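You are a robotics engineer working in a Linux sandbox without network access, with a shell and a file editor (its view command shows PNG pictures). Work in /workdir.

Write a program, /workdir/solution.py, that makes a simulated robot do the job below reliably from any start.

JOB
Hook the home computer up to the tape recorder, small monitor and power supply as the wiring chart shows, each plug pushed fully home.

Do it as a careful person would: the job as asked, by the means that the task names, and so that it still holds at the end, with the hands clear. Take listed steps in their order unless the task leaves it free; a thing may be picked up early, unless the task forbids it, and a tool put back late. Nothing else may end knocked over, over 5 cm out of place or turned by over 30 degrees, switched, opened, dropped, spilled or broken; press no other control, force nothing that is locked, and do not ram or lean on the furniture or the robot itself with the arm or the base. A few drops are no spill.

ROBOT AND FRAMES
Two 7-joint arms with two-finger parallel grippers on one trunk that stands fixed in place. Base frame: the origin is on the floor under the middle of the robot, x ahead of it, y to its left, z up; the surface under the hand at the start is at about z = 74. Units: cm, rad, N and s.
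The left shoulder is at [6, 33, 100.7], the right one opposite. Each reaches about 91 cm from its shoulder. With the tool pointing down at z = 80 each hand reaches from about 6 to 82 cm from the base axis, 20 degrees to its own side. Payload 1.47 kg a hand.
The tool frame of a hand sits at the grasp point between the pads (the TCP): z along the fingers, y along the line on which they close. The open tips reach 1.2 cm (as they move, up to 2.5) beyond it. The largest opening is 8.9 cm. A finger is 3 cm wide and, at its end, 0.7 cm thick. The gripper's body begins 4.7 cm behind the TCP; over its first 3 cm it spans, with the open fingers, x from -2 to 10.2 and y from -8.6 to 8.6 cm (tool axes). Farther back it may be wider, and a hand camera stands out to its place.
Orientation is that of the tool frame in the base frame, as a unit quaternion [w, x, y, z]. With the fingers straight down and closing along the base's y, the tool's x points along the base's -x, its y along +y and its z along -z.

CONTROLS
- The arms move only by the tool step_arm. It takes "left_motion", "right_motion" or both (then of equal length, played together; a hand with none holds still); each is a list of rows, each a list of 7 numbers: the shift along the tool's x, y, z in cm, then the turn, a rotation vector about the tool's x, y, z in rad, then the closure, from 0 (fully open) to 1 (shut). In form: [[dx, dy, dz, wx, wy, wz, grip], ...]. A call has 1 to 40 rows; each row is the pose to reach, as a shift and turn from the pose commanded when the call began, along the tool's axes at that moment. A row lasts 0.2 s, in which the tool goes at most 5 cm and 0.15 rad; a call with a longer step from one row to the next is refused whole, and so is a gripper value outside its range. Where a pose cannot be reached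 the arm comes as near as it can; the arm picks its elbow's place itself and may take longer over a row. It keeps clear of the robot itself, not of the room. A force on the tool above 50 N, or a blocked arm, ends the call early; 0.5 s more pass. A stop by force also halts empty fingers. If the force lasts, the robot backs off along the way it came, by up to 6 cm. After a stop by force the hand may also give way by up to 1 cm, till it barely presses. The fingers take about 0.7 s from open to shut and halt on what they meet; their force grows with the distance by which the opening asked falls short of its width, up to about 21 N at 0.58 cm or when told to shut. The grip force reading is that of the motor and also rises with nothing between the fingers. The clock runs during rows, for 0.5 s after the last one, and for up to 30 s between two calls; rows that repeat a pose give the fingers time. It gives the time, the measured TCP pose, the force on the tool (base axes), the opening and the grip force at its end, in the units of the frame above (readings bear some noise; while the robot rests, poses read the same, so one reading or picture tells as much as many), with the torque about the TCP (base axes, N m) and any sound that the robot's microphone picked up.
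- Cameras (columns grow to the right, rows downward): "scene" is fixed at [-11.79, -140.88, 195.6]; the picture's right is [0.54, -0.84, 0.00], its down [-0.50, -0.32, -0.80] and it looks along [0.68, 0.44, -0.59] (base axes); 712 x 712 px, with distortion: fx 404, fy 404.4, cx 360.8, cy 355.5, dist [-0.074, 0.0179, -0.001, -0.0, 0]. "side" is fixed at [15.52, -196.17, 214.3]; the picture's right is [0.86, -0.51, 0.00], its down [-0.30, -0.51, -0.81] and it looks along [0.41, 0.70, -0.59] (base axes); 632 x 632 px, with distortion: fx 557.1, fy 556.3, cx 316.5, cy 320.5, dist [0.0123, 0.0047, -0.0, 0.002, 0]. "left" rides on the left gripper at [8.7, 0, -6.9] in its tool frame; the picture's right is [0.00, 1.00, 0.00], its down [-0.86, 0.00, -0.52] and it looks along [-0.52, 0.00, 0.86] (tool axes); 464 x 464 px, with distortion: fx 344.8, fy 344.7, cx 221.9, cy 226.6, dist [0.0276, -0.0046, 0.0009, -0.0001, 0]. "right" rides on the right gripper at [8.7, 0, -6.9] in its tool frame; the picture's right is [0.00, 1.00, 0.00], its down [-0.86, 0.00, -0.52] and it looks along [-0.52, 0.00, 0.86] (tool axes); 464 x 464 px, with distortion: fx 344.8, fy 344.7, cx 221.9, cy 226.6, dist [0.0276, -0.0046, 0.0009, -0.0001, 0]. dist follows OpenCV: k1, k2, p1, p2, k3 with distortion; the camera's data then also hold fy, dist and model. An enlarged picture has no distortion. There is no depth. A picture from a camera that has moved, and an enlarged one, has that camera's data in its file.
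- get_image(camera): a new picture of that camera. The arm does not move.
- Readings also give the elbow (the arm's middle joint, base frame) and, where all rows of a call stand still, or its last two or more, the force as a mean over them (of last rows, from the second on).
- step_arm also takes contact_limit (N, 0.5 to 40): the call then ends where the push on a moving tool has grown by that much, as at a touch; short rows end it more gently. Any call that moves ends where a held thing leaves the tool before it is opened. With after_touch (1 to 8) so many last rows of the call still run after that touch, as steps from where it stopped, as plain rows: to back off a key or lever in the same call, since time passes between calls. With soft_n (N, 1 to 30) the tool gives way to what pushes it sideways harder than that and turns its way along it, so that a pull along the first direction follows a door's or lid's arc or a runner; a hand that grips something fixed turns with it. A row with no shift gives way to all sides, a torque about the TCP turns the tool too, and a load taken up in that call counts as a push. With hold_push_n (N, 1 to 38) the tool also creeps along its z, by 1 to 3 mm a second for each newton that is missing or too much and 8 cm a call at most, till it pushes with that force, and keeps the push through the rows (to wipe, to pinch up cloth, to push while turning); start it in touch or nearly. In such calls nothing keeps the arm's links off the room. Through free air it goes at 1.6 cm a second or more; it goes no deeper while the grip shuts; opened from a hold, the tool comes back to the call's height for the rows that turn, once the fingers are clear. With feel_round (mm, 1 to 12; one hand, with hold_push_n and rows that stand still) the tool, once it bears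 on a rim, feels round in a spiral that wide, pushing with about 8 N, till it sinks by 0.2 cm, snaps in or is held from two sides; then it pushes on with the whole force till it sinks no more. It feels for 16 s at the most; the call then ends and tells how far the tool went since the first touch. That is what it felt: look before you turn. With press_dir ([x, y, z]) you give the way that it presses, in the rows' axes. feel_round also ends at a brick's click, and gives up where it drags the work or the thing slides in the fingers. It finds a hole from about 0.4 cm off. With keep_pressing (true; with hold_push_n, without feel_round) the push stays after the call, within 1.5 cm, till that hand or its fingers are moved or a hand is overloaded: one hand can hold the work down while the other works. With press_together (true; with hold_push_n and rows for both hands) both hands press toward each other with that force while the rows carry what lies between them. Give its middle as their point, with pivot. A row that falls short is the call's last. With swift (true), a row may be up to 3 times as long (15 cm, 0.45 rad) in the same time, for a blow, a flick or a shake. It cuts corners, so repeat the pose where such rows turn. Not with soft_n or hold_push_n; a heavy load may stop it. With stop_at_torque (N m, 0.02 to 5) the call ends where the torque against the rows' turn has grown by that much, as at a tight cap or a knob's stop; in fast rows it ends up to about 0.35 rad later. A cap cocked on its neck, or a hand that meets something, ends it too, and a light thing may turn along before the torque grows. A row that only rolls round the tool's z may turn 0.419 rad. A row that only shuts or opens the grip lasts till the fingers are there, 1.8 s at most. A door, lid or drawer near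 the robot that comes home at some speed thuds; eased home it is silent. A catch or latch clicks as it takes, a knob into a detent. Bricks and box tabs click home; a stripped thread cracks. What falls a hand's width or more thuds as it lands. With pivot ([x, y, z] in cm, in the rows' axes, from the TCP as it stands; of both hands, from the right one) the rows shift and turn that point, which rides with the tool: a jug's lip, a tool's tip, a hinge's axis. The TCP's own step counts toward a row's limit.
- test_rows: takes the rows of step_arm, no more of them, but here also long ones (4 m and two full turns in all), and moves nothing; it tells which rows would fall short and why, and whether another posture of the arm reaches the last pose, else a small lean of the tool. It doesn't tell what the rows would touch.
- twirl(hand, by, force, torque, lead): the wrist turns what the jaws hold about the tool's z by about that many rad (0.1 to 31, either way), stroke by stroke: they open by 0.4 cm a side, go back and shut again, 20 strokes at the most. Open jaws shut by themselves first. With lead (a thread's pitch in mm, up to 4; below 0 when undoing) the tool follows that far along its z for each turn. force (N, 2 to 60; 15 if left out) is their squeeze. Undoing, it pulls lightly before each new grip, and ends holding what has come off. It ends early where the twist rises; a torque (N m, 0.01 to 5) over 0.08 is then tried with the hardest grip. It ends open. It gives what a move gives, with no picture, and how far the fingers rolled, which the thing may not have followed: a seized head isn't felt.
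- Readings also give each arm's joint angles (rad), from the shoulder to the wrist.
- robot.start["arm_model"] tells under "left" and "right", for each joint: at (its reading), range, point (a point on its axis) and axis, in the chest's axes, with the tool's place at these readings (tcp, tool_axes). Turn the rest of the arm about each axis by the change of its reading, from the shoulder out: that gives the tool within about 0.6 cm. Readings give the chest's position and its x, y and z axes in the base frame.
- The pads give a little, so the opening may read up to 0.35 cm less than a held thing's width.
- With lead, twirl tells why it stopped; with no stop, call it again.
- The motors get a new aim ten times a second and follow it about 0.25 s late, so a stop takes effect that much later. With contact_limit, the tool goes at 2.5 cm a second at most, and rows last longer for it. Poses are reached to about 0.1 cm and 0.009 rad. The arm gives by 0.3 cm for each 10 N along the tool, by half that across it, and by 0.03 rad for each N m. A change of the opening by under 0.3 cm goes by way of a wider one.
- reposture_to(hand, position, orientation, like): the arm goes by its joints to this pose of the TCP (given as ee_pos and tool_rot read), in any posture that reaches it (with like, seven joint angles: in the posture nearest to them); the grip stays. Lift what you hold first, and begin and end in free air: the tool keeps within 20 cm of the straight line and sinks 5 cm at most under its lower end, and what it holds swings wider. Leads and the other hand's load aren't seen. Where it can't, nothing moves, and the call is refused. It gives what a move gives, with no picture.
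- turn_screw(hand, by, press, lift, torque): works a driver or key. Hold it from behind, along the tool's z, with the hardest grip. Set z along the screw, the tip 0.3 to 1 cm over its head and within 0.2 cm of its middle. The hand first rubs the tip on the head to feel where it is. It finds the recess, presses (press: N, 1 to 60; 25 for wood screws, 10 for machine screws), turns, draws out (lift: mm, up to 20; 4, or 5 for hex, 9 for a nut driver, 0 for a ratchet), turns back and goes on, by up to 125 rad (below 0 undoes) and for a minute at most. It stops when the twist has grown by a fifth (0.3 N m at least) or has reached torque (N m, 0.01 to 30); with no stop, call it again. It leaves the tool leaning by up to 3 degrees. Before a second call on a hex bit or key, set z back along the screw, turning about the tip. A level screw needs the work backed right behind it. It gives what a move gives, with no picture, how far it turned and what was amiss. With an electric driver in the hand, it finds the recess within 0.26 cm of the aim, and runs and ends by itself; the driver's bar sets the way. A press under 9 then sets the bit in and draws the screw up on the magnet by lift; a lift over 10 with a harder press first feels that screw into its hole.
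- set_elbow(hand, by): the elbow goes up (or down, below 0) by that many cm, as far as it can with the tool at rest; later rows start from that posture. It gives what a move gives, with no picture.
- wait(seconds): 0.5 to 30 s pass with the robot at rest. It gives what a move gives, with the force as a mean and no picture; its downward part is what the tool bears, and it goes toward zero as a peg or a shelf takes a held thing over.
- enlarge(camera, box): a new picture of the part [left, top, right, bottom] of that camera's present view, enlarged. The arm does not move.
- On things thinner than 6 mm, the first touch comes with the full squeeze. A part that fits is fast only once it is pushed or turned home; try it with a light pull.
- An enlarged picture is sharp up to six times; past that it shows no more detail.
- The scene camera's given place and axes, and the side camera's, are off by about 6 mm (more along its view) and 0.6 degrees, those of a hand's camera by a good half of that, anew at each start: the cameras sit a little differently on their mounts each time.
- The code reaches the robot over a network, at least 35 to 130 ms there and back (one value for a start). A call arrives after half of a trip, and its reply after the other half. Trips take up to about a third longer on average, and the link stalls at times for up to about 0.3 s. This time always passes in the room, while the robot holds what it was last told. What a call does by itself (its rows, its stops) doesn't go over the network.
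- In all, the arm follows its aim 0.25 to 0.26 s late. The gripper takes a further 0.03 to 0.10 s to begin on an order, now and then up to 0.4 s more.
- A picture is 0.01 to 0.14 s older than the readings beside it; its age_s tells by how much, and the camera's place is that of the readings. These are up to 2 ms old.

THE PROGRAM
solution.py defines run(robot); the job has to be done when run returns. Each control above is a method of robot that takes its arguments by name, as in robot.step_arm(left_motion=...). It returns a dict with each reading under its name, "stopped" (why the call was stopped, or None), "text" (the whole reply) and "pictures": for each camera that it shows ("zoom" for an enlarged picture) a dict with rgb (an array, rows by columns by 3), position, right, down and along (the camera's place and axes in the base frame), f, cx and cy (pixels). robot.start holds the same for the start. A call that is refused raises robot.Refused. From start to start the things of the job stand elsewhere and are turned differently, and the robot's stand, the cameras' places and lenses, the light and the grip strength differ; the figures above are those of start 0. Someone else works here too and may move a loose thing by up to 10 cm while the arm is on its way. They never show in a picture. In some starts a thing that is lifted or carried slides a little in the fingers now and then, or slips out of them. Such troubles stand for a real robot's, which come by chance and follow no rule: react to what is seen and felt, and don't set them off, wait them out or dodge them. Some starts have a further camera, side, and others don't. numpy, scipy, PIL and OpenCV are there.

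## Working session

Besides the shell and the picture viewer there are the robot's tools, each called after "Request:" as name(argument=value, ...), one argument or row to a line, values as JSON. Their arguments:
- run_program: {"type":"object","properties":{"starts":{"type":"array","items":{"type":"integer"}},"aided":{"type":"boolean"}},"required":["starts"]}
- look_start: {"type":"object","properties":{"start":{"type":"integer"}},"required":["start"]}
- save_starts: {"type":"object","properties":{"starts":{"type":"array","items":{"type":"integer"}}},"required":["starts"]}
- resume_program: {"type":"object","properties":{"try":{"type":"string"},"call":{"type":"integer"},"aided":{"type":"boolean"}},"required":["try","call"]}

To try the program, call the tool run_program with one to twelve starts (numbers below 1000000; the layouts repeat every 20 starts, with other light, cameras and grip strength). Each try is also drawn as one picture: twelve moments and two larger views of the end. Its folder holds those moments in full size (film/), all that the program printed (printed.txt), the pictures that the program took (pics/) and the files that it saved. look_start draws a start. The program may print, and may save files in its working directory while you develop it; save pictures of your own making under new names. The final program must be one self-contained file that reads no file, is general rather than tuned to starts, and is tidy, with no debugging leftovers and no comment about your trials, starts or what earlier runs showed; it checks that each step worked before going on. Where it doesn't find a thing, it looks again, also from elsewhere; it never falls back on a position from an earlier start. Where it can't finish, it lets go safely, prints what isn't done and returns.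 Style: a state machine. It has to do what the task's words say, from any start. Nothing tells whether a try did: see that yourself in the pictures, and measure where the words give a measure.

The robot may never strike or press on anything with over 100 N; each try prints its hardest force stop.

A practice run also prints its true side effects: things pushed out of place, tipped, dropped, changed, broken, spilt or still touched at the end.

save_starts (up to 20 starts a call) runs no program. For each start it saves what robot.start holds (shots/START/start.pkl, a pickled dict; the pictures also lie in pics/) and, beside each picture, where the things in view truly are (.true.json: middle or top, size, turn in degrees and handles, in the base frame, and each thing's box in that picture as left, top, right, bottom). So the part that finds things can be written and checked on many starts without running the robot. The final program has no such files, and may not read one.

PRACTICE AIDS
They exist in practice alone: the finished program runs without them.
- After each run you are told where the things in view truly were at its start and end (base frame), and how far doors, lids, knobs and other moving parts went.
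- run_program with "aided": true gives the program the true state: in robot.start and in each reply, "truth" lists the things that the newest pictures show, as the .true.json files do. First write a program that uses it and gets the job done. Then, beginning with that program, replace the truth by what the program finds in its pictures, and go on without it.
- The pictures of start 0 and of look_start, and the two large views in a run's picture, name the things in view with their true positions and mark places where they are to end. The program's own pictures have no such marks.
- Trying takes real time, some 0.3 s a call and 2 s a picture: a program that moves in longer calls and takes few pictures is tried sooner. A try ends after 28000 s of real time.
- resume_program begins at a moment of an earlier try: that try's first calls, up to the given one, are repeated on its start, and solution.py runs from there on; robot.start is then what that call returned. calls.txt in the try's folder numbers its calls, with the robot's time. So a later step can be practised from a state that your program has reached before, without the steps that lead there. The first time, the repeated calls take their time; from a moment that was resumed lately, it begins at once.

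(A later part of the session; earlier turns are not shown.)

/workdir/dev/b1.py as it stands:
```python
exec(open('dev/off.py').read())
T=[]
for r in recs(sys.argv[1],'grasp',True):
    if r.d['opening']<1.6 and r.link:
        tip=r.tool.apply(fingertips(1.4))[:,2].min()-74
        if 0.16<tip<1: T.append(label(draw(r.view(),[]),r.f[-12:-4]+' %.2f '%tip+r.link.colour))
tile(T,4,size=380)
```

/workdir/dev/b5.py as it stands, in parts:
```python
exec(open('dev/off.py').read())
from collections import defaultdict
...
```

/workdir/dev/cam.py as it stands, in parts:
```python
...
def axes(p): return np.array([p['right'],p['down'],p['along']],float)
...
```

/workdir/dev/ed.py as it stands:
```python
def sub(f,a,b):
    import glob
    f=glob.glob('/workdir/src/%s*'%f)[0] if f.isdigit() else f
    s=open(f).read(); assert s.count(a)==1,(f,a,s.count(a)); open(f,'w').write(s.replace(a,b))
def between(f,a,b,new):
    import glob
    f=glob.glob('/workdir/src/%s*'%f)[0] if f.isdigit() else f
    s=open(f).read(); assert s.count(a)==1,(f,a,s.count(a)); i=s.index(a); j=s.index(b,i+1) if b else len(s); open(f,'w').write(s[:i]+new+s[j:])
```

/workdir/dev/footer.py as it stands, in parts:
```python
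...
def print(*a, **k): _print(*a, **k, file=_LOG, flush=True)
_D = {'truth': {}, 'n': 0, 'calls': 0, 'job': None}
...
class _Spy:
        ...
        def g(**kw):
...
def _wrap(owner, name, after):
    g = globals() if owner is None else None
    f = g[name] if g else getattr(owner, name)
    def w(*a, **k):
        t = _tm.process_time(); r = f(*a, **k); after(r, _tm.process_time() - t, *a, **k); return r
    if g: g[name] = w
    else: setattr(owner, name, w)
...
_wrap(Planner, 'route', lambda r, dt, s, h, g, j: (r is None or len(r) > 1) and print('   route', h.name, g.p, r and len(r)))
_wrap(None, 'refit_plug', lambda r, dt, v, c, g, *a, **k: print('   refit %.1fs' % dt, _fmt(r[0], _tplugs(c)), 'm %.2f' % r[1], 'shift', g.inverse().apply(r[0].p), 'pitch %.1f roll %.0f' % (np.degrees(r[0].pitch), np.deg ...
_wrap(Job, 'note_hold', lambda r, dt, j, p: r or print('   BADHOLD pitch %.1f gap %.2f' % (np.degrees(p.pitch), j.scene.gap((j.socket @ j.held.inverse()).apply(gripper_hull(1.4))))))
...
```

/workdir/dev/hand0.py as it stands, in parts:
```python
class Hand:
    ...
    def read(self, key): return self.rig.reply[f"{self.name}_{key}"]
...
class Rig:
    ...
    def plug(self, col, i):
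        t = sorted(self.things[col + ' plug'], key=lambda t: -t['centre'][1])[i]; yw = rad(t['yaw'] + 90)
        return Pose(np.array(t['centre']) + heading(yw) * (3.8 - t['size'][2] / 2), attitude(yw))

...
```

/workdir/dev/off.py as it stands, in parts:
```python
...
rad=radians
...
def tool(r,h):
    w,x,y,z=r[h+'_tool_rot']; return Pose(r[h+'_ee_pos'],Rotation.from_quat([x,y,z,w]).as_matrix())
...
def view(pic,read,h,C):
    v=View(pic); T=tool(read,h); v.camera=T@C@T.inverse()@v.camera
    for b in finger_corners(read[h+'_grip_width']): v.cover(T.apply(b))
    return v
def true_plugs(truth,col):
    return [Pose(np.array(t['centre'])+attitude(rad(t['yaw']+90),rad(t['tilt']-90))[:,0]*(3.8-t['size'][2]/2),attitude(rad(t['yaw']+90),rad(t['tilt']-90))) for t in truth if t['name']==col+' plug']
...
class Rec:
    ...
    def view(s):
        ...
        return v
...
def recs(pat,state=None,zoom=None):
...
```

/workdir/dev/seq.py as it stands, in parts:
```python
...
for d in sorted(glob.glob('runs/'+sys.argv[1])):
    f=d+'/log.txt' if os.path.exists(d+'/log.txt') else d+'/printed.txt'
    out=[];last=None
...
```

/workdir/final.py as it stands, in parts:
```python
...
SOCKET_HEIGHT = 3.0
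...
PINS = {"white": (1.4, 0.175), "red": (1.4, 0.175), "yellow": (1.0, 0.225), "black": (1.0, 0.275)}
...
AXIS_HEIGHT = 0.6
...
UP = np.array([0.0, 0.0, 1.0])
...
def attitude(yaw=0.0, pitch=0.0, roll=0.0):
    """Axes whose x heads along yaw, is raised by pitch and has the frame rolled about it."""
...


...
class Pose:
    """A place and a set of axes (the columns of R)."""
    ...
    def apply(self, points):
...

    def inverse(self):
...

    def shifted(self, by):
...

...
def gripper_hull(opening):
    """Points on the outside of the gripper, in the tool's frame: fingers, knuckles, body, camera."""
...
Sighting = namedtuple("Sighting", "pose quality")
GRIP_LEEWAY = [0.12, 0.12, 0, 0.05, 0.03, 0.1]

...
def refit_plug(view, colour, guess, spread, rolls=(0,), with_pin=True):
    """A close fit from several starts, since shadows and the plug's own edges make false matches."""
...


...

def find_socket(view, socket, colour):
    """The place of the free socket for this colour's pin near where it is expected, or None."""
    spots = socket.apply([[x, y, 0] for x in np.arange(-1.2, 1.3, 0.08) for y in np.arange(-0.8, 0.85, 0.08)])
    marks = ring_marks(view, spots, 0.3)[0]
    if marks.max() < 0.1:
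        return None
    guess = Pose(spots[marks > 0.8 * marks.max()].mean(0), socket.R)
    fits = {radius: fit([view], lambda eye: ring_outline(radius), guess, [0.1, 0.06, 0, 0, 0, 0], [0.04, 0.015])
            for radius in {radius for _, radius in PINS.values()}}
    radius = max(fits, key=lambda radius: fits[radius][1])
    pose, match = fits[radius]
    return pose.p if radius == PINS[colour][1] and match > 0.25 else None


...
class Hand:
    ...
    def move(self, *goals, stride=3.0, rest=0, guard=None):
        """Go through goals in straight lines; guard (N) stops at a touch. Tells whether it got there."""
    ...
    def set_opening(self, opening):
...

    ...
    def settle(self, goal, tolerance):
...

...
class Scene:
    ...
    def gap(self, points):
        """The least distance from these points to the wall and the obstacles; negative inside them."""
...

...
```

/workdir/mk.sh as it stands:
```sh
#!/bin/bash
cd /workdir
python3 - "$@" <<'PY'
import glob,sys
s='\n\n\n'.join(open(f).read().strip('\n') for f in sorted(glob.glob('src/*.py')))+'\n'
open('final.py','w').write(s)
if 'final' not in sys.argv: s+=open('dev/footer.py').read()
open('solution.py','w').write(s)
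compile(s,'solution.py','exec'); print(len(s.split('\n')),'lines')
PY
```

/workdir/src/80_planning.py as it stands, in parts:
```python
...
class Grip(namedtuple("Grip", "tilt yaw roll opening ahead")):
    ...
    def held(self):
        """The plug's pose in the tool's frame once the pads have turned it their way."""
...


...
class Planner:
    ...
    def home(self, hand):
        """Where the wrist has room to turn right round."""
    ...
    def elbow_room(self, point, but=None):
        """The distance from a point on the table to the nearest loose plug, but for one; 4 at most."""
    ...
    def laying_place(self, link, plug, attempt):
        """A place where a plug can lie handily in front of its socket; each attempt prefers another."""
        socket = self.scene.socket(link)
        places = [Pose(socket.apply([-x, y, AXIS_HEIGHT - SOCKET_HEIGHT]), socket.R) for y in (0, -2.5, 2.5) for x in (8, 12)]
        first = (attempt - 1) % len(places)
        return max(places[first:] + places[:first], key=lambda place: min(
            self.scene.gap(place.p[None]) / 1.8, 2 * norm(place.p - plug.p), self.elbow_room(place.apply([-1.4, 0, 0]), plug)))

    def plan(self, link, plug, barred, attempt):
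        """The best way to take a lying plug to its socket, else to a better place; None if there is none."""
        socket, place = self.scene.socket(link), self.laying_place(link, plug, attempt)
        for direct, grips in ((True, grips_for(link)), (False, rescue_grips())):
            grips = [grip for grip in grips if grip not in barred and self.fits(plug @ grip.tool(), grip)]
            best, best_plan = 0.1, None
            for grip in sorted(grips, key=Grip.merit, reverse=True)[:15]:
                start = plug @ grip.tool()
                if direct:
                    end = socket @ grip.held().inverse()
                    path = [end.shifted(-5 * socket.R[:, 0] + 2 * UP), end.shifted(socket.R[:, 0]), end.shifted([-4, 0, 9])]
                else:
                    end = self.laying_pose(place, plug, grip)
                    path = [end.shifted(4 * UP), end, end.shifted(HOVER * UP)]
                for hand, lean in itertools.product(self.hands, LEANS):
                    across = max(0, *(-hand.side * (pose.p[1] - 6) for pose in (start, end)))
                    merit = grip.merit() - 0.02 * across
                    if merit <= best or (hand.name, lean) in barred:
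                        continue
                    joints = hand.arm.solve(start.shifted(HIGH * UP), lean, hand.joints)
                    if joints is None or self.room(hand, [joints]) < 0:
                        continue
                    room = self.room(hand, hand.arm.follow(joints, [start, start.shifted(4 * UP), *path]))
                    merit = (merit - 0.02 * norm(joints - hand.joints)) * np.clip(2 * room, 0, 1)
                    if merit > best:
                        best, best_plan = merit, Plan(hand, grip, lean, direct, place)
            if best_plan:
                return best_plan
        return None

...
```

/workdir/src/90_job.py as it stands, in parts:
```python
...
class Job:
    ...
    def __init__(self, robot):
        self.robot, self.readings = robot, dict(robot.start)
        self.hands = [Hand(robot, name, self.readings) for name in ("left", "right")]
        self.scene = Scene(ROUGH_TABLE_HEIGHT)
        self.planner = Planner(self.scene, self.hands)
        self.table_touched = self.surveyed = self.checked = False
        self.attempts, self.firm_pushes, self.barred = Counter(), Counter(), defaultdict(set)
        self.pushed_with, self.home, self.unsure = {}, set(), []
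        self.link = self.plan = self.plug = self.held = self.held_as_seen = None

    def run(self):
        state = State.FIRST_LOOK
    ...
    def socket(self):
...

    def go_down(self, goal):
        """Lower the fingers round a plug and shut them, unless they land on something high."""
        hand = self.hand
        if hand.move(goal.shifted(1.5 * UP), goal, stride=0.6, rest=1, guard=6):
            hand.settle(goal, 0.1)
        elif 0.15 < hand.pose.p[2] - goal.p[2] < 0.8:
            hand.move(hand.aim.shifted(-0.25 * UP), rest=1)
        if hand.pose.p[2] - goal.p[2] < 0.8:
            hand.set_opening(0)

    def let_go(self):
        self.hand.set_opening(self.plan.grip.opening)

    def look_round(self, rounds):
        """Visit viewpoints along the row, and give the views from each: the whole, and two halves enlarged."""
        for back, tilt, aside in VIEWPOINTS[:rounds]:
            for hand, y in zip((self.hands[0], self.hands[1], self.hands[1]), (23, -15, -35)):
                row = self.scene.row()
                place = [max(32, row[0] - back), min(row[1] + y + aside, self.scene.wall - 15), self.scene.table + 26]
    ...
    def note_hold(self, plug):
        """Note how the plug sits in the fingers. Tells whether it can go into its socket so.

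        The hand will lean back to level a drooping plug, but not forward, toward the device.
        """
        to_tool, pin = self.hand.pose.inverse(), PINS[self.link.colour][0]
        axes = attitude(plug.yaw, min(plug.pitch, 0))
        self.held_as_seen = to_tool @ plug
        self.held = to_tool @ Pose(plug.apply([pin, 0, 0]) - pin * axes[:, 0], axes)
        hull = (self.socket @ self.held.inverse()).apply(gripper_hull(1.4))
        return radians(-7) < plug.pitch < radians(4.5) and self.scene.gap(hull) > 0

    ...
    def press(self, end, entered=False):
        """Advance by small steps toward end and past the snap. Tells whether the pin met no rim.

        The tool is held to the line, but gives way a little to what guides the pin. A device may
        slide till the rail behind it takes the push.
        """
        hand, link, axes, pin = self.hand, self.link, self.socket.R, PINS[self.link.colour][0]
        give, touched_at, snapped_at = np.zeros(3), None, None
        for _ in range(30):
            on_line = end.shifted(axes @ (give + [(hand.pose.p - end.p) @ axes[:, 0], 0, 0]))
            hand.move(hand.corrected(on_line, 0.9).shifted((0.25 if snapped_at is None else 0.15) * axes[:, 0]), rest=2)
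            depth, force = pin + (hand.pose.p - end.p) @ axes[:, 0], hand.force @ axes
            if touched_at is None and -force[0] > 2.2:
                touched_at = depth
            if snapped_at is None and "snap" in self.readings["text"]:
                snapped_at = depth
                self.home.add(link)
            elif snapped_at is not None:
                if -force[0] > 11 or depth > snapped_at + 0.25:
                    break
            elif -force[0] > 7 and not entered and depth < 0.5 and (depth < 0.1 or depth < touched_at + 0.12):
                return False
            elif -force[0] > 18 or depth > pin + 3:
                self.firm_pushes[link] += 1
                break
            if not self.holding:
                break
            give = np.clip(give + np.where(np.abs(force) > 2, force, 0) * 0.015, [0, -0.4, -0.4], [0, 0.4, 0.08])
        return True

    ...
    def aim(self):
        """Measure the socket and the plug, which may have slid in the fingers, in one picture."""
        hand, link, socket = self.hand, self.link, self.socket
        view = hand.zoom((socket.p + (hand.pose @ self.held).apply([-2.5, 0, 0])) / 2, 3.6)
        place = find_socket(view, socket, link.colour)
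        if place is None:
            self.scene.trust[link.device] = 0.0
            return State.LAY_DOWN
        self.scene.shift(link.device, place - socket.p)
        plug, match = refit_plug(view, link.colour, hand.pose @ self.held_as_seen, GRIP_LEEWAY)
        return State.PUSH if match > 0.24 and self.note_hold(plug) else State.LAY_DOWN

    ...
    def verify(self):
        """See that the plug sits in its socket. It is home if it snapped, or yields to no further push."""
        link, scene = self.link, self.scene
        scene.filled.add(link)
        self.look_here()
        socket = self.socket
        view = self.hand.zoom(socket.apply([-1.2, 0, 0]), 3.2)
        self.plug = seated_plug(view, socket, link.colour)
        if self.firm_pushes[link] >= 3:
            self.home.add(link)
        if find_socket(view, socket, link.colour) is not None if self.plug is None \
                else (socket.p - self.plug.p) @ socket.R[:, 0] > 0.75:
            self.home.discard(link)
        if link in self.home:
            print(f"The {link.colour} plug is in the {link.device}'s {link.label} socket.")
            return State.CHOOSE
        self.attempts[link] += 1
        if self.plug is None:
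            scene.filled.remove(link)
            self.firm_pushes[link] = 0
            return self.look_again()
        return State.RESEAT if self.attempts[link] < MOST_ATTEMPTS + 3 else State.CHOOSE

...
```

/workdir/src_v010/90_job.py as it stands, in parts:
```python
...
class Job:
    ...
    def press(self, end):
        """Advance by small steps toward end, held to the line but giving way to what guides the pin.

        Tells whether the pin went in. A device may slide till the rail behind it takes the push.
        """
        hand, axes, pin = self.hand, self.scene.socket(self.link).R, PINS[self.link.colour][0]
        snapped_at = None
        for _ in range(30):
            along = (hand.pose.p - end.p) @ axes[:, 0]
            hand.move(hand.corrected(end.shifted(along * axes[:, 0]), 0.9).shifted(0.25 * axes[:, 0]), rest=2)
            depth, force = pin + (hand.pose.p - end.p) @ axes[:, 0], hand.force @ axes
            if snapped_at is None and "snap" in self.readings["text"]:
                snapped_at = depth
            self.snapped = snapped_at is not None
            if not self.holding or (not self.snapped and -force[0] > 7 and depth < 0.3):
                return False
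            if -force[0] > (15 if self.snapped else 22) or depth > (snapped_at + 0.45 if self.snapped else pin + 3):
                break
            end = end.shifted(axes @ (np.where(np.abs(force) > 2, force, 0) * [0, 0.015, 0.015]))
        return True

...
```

```bash
cd /workdir && export OMP_NUM_THREADS=1 OPENBLAS_NUM_THREADS=1; cat > dev/b6.py <<'E'
exec(open('dev/off.py').read())
import re
def held_plug(view,colour,guess):
    fits=[]
    for pitch in radians([-12,-8,-4,0,4,8,12]):
        A=attitude(pitch=pitch); g=guess@Pose([-1.5,0,0]+1.5*A[:,0],A)
        fits.append(refit_plug(view,colour,g,GRIP_LEEWAY))
    return fits
T=[]
for r in recs(sys.argv[1],'aim',True):
    v=r.view(); g=r.tool@r.held
    L=open(os.path.dirname(r.f)+'/'+('log.txt' if os.path.exists(os.path.dirname(r.f)+'/log.txt') else 'printed.txt')).read()
    roll=float(re.findall(r'roll (-?\d+)',L[:L.index(r.f[-8:-4]+' ')])[-1]); g=g@Pose([0,0,0],attitude(roll=rad(roll)))
    tp=min(true_plugs(r.truth,r.link.colour),key=lambda t:norm(t.p-g.p)); F=held_plug(v,r.link.colour,g); b=max(F,key=lambda f:f[1])
    tip=[PINS[r.link.colour][0],0,0]; e=b[0].apply(tip)-tp.apply(tip); e0=F[3][0].apply(tip)-tp.apply(tip)
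    if abs(e[2])>.12 or abs(e0[2])>.12 or abs(b[0].pitch-tp.pitch)>rad(2): print(r.f[-12:-4],r.link.colour[:3],'tp %.0f'%np.degrees(tp.pitch),'best %.1f'%np.degrees(b[0].pitch),e,'old %.1f'%np.degrees(F[3][0].pitch),e0,np.array([f[1] for f in F]))
    T.append((e[2],e0[2]))
print(len(T),np.std(T,0),np.mean(T,0))
E
python3 dev/b6.py '011_start10*' & python3 dev/b6.py '011_start11*' > /tmp/o2; wait; cat /tmp/o2
```

```text
103/v047 yel tp 0 best 0.3 [-0.2  -0.04  0.14] old 0.7 [-0.02 -0.03  0.06] [0.35 0.36 0.42 0.47 0.47 0.43 0.29]
104/v025 red tp 0 best 0.8 [ 0.23  0.03 -0.14] old 0.4 [ 0.07  0.03 -0.04] [0.33 0.32 0.49 0.48 0.47 0.4  0.32]
104/v047 red tp 8 best 8.2 [-0.11  0.01 -0.  ] old 0.0 [ 0.05  0.   -0.4 ] [0.24 0.24 0.27 0.3  0.36 0.36 0.35]
104/v067 bla tp 1 best -0.0 [ 0.1  -0.05 -0.14] old -0.5 [-0.06 -0.05 -0.03] [0.34 0.36 0.41 0.41 0.34 0.31 0.27]
106/v030 red tp 0 best 0.3 [ 0.15  0.03 -0.13] old 0.4 [-0.03  0.03 -0.01] [0.31 0.32 0.47 0.47 0.45 0.44 0.33]
107/v051 red tp 0 best 0.6 [ 0.3   0.01 -0.19] old 0.3 [-0.02  0.01  0.06] [0.33 0.43 0.43 0.42 0.42 0.4  0.29]
108/v063 bla tp 0 best -0.7 [ 0.08  0.04 -0.13] old 1.0 [ 0.01 -0.03  0.01] [0.35 0.37 0.4  0.39 0.37 0.34 0.28]
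109/v052 yel tp 1 best 0.2 [-0.16 -0.02  0.12] old 1.0 [ 0.11 -0.07  0.04] [0.32 0.33 0.38 0.48 0.49 0.47 0.31]
109/v059 bla tp 0 best -11.4 [ 0.16 -0.04 -0.51] old 0.3 [-0.16  0.    0.07] [0.31 0.29 0.31 0.31 0.3  0.24 0.24]
49 [0.11 0.07] [-0.01  0.02]
110/v039 whi tp 8 best 8.5 [0.12 0.08 0.07] old 0.3 [-0.11  0.08 -0.38] [0.31 0.29 0.3  0.31 0.47 0.48 0.46]
110/v069 bla tp 0 best -1.6 [ 0.04 -0.13 -0.12] old -2.5 [-0.12 -0.15 -0.03] [0.23 0.28 0.32 0.29 0.29 0.24 0.21]
111/v022 red tp 0 best 1.2 [ 0.12 -0.04  0.03] old 0.5 [-0.03 -0.03  0.12] [0.36 0.35 0.53 0.52 0.51 0.48 0.34]
111/v044 whi tp 0 best 1.2 [-0.04 -0.02  0.09] old 0.4 [-0.19 -0.02  0.17] [0.37 0.39 0.54 0.53 0.52 0.48 0.35]
114/v015 whi tp -1 best -0.6 [-0.04  0.03  0.13] old -0.0 [0.11 0.03 0.05] [0.38 0.38 0.52 0.55 0.56 0.48 0.33]
114/v058 bla tp 1 best -0.2 [ 0.08 -0.05 -0.14] old -0.6 [-0.06 -0.03 -0.04] [0.3  0.33 0.39 0.37 0.33 0.29 0.25]
36 [0.07 0.09] [0.02 0.03]
```

```bash
cd /workdir && export OMP_NUM_THREADS=1 OPENBLAS_NUM_THREADS=1; sed -i 's/size=380/size=340/' dev/b1.py; python3 dev/b1.py '011*'; grep -A12 '^GRASP black' runs/011_start105/log.txt | cut -c1-150 | head -24
```

```text
GRASP black/computer/POWER call 214 t 380 rt 805
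   #215 step r 4 p [57.95  1.48 79.16] F [-0.1  0.3 -0.5] w 2.51/0  
   v054   refit 0.2s [59.94  1.45 74.6 ] -3.0 (err [0.04 0.02 0.  ] -0.0) m 0.46 shift [0.02 0.04 0.  ] pitch 0.0 roll 0
   #217 step r 6 p [58.06  1.57 76.91] F [-1.2  0.   5. ] w 2.51/0  
   #218 step r 4 p [58.1   1.68 76.96] F [0.9 1.6 4.8] w 1.44/28  
   v055   refit 1.7s [60.22  1.57 74.61] -2.6 (err [ 0.31 -0.04 -0.27] 0.4 tp 6) m 0.37 shift [ 0.27 -0.02  0.  ] pitch 5.3 roll -1
   BADHOLD pitch 5.3 gap 0.22
   held [59.97  1.58 74.93] -2.6 (err [ 0.09 -0.04  0.07] 0.4 tp 6)
LAY_DOWN black/computer/POWER call 219 t 389 rt 825
   #220 step r 13 p [55.76 -0.29 77.28] F [ 0.8 -0.6 -0.1] w 1.44/28  
   #221 step r 3 p [55.74 -0.22 76.95] F [-0.5  0.8  0.1] w 1.44/28 stopped in row 3 (right hand): the force on the tool changed by as much as was ask
   #222 step r 4 p [55.7  -0.27 76.94] F [0.2 0.5 0.3] w 2.55/0  
   #223 step r 8 p [52.83 -0.31 89.95] F [ 0.5 -0.6 -0.1] w 2.55/0  
--
GRASP black/computer/POWER call 227 t 407 rt 873
   #228 step r 4 p [55.36 -0.18 79.04] F [ 0.5  0.2 -0.1] w 2.55/0  
   v058   refit 0.2s [57.58 -0.19 74.6 ] -0.1 (err [-0.02  0.01  0.  ] -0.1) m 0.40 shift [-0.01  0.01  0.  ] pitch 0.0 roll 0
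   #230 step r 6 p [55.61 -0.12 76.92] F [-0.2 -0.9  1.8] w 2.55/0 stopped in row 6 (right hand): the force on the tool changed by as much as was aske
   #231 step r 2 p [55.63 -0.05 76.87] F [-0.9 -0.6  4.5] w 2.57/1  
   #232 step r 4 p [55.69 -0.11 76.94] F [-1.2  0.5  6. ] w 1.41/27  
   v059   refit 2.0s [57.98 -0.07 74.61] -0.7 (err [ 0.17  0.03 -0.17] -0.7 tp 3) m 0.39 shift [0.39 0.02 0.  ] pitch 2.6 roll 12
   held [57.78 -0.08 74.82] -0.7 (err [-0.01  0.02  0.05] -0.7 tp 3)
CARRY black/computer/POWER call 233 t 417 rt 894
   #234 step r 13 p [62.53 -0.65 81.6 ] F [-0.1 -0.3 -0.5] w 1.36/28  
```

View /workdir/view/a.png

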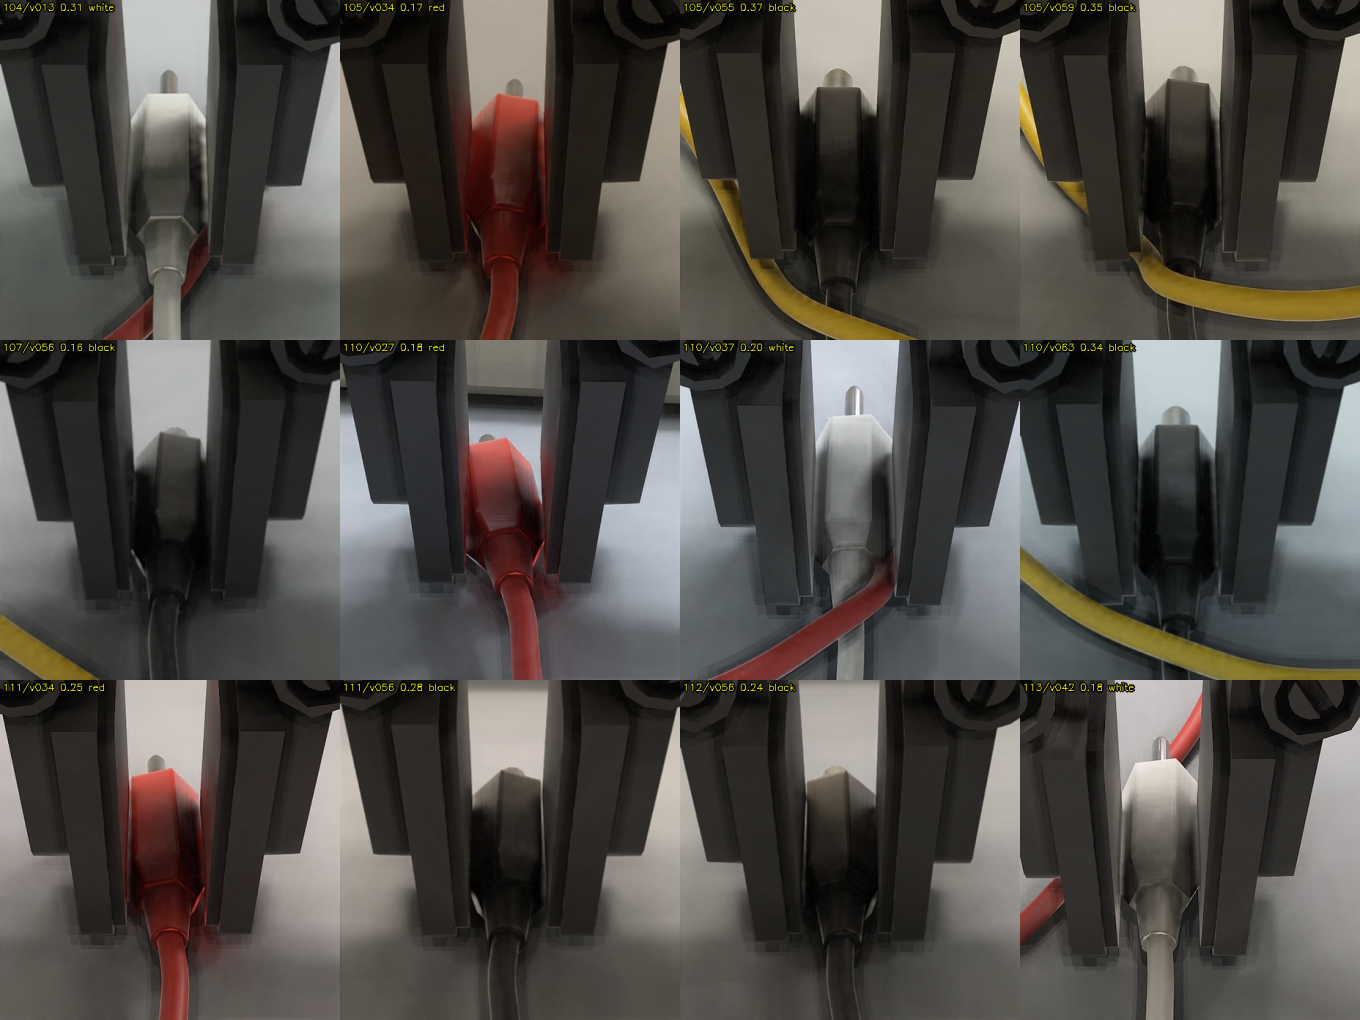

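```bash
cd /workdir && export OMP_NUM_THREADS=1 OPENBLAS_NUM_THREADS=1; python3 - <<'E'
exec(open('dev/ed.py').read())
sub('50','''def find_socket(''','''def held_plug(view, colour, expected):
    """The pose of a carried plug. The pull of its lead may have pitched it in the fingers."""
    pose, match = refit_plug(view, colour, expected, GRIP_LEEWAY)
    middle = np.array([GRIP_MIDDLE, 0, 0])
    starts = [expected @ Pose(middle - axes @ middle, axes) for axes in (attitude(pitch=radians(a)) for a in (-14, -8, 8, 14))]
    pitched, better = max((refit_plug(view, colour, start, GRIP_LEEWAY) for start in starts), key=lambda found: found[1])
    return (pitched, better) if better > match + 0.035 and abs(pitched.pitch - pose.pitch) > radians(3.5) else (pose, match)


def find_socket(''')
sub('50','''GRIP_LEEWAY = [''','''GRIP_MIDDLE = -1.5
GRIP_LEEWAY = [''')
between('80','        places = [Pose(socket.apply([-x, y, AXIS','    def plan(','''        places = [Pose(socket.apply([-x, y, AXIS_HEIGHT - SOCKET_HEIGHT]), socket.R) for y in (0, -1.5, 1.5) for x in (5.5, 8)]
        first = (attempt - 1) % len(places)
        return max(places[first:] + places[:first],
                   key=lambda place: min(2 * norm(place.p - plug.p), self.elbow_room(place.apply([-1.4, 0, 0]), plug)))

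''')
between('90','    def go_down(','    def let_go(','''    def go_down(self, goal):
        """Lower the fingers round a plug and shut them, unless they land on something high.

        A plug that rolls as they shut lifts them; it is then gripped once more.
        """
        hand = self.hand
        if hand.move(goal.shifted(1.5 * UP), goal, stride=0.6, rest=1, guard=6):
            hand.settle(goal, 0.1)
        elif 0.15 < hand.pose.p[2] - goal.p[2] < 0.8:
            hand.move(hand.aim.shifted(-0.25 * UP), rest=1)
        landed = hand.pose.p[2]
        if landed - goal.p[2] < 0.8:
            hand.set_opening(0)
        if self.holding and hand.pose.p[2] > landed + 0.1:
            hand.set_opening(2.0)
            hand.set_opening(0)

''')
sub('90','''        The hand will lean back to level a drooping plug, but not forward, toward the device.
''','''        The hand will lean back to level a drooping plug. It cannot lean toward the device, so a plug
        that points up is levelled by raising the hand once its pin is in the hole.
''')
sub('90','''        hull = (self.socket @ self.held.inverse()).apply(gripper_hull(1.4))
        return radians(-7) < plug.pitch < radians(4.5) and self.scene.gap(hull) > 0''','''        self.levelling = (pin - GRIP_MIDDLE) * np.sin(max(plug.pitch, 0))
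        hull = (self.socket @ self.held.inverse()).apply(gripper_hull(1.4))
        return abs(plug.pitch) < radians(12) and self.scene.gap(hull) > 0''')
sub('90','''self.held_as_seen = None
''','''self.held_as_seen = None
        self.levelling = 0.0
''')
sub('90','''            on_line = end.shifted(axes @ (give + [(hand.pose.p - end.p) @ axes[:, 0], 0, 0]))
''','''            along = (hand.pose.p - end.p) @ axes[:, 0]
            rise = 0.0 if entered else self.levelling * np.clip((pin + along) / 0.6, 0, 1)
            on_line = end.shifted(axes @ (give + [along, 0, rise]))
''')
sub('90','plug, match = refit_plug(view, link.colour, hand.pose @ self.held_as_seen, GRIP_LEEWAY)','plug, match = held_plug(view, link.colour, hand.pose @ self.held_as_seen)')
between('90','        if find_socket(view, socket, link.colour) is not None if self.plug','        if link in self.home:','''        if self.plug is None and find_socket(view, socket, link.colour) is not None:
            self.home.discard(link)
        if self.plug is not None and (socket.p - self.plug.p) @ socket.R[:, 0] > 0.75:
            self.home.discard(link)
''')
s=open('dev/footer.py').read()
s=s.replace("_wrap(None, 'refit_plug', lambda r, dt, v, c, g, *a, **k: print(","_D['quiet'] = False\n_hp = held_plug\ndef held_plug(*a):\n    _D['quiet'] = True; r = _hp(*a); _D['quiet'] = False; return r\nfor _n in ('refit_plug', 'held_plug'): _wrap(None, _n, lambda r, dt, v, c, g, *a, **k: _D['quiet'] or print(")
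open('dev/footer.py','w').write(s)
E
grep -n "def press" -A32 src/90_job.py; ./mk.sh
```

```text
183:    def press(self, end, entered=False):
184-        """Advance by small steps toward end and past the snap. Tells whether the pin met no rim.
185-
186-        The tool is held to the line, but gives way a little to what guides the pin. A device may
187-        slide till the rail behind it takes the push.
188-        """
189-        hand, link, axes, pin = self.hand, self.link, self.socket.R, PINS[self.link.colour][0]
190-        give, touched_at, snapped_at = np.zeros(3), None, None
191-        for _ in range(30):
192-            along = (hand.pose.p - end.p) @ axes[:, 0]
193-            rise = 0.0 if entered else self.levelling * np.clip((pin + along) / 0.6, 0, 1)
194-            on_line = end.shifted(axes @ (give + [along, 0, rise]))
195-            hand.move(hand.corrected(on_line, 0.9).shifted((0.25 if snapped_at is None else 0.15) * axes[:, 0]), rest=2)
196-            depth, force = pin + (hand.pose.p - end.p) @ axes[:, 0], hand.force @ axes
197-            if touched_at is None and -force[0] > 2.2:
198-                touched_at = depth
199-            if snapped_at is None and "snap" in self.readings["text"]:
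200-                snapped_at = depth
201-                self.home.add(link)
202-            elif snapped_at is not None:
203-                if -force[0] > 11 or depth > snapped_at + 0.25:
204-                    break
205-            elif -force[0] > 7 and not entered and depth < 0.5 and (depth < 0.1 or depth < touched_at + 0.12):
206-                return False
207-            elif -force[0] > 18 or depth > pin + 3:
208-                self.firm_pushes[link] += 1
209-                break
210-            if not self.holding:
211-                break
212-            give = np.clip(give + np.where(np.abs(force) > 2, force, 0) * 0.015, [0, -0.4, -0.4], [0, 0.4, 0.08])
213-        return True
214-
215-    # ---- states
1670 lines
```

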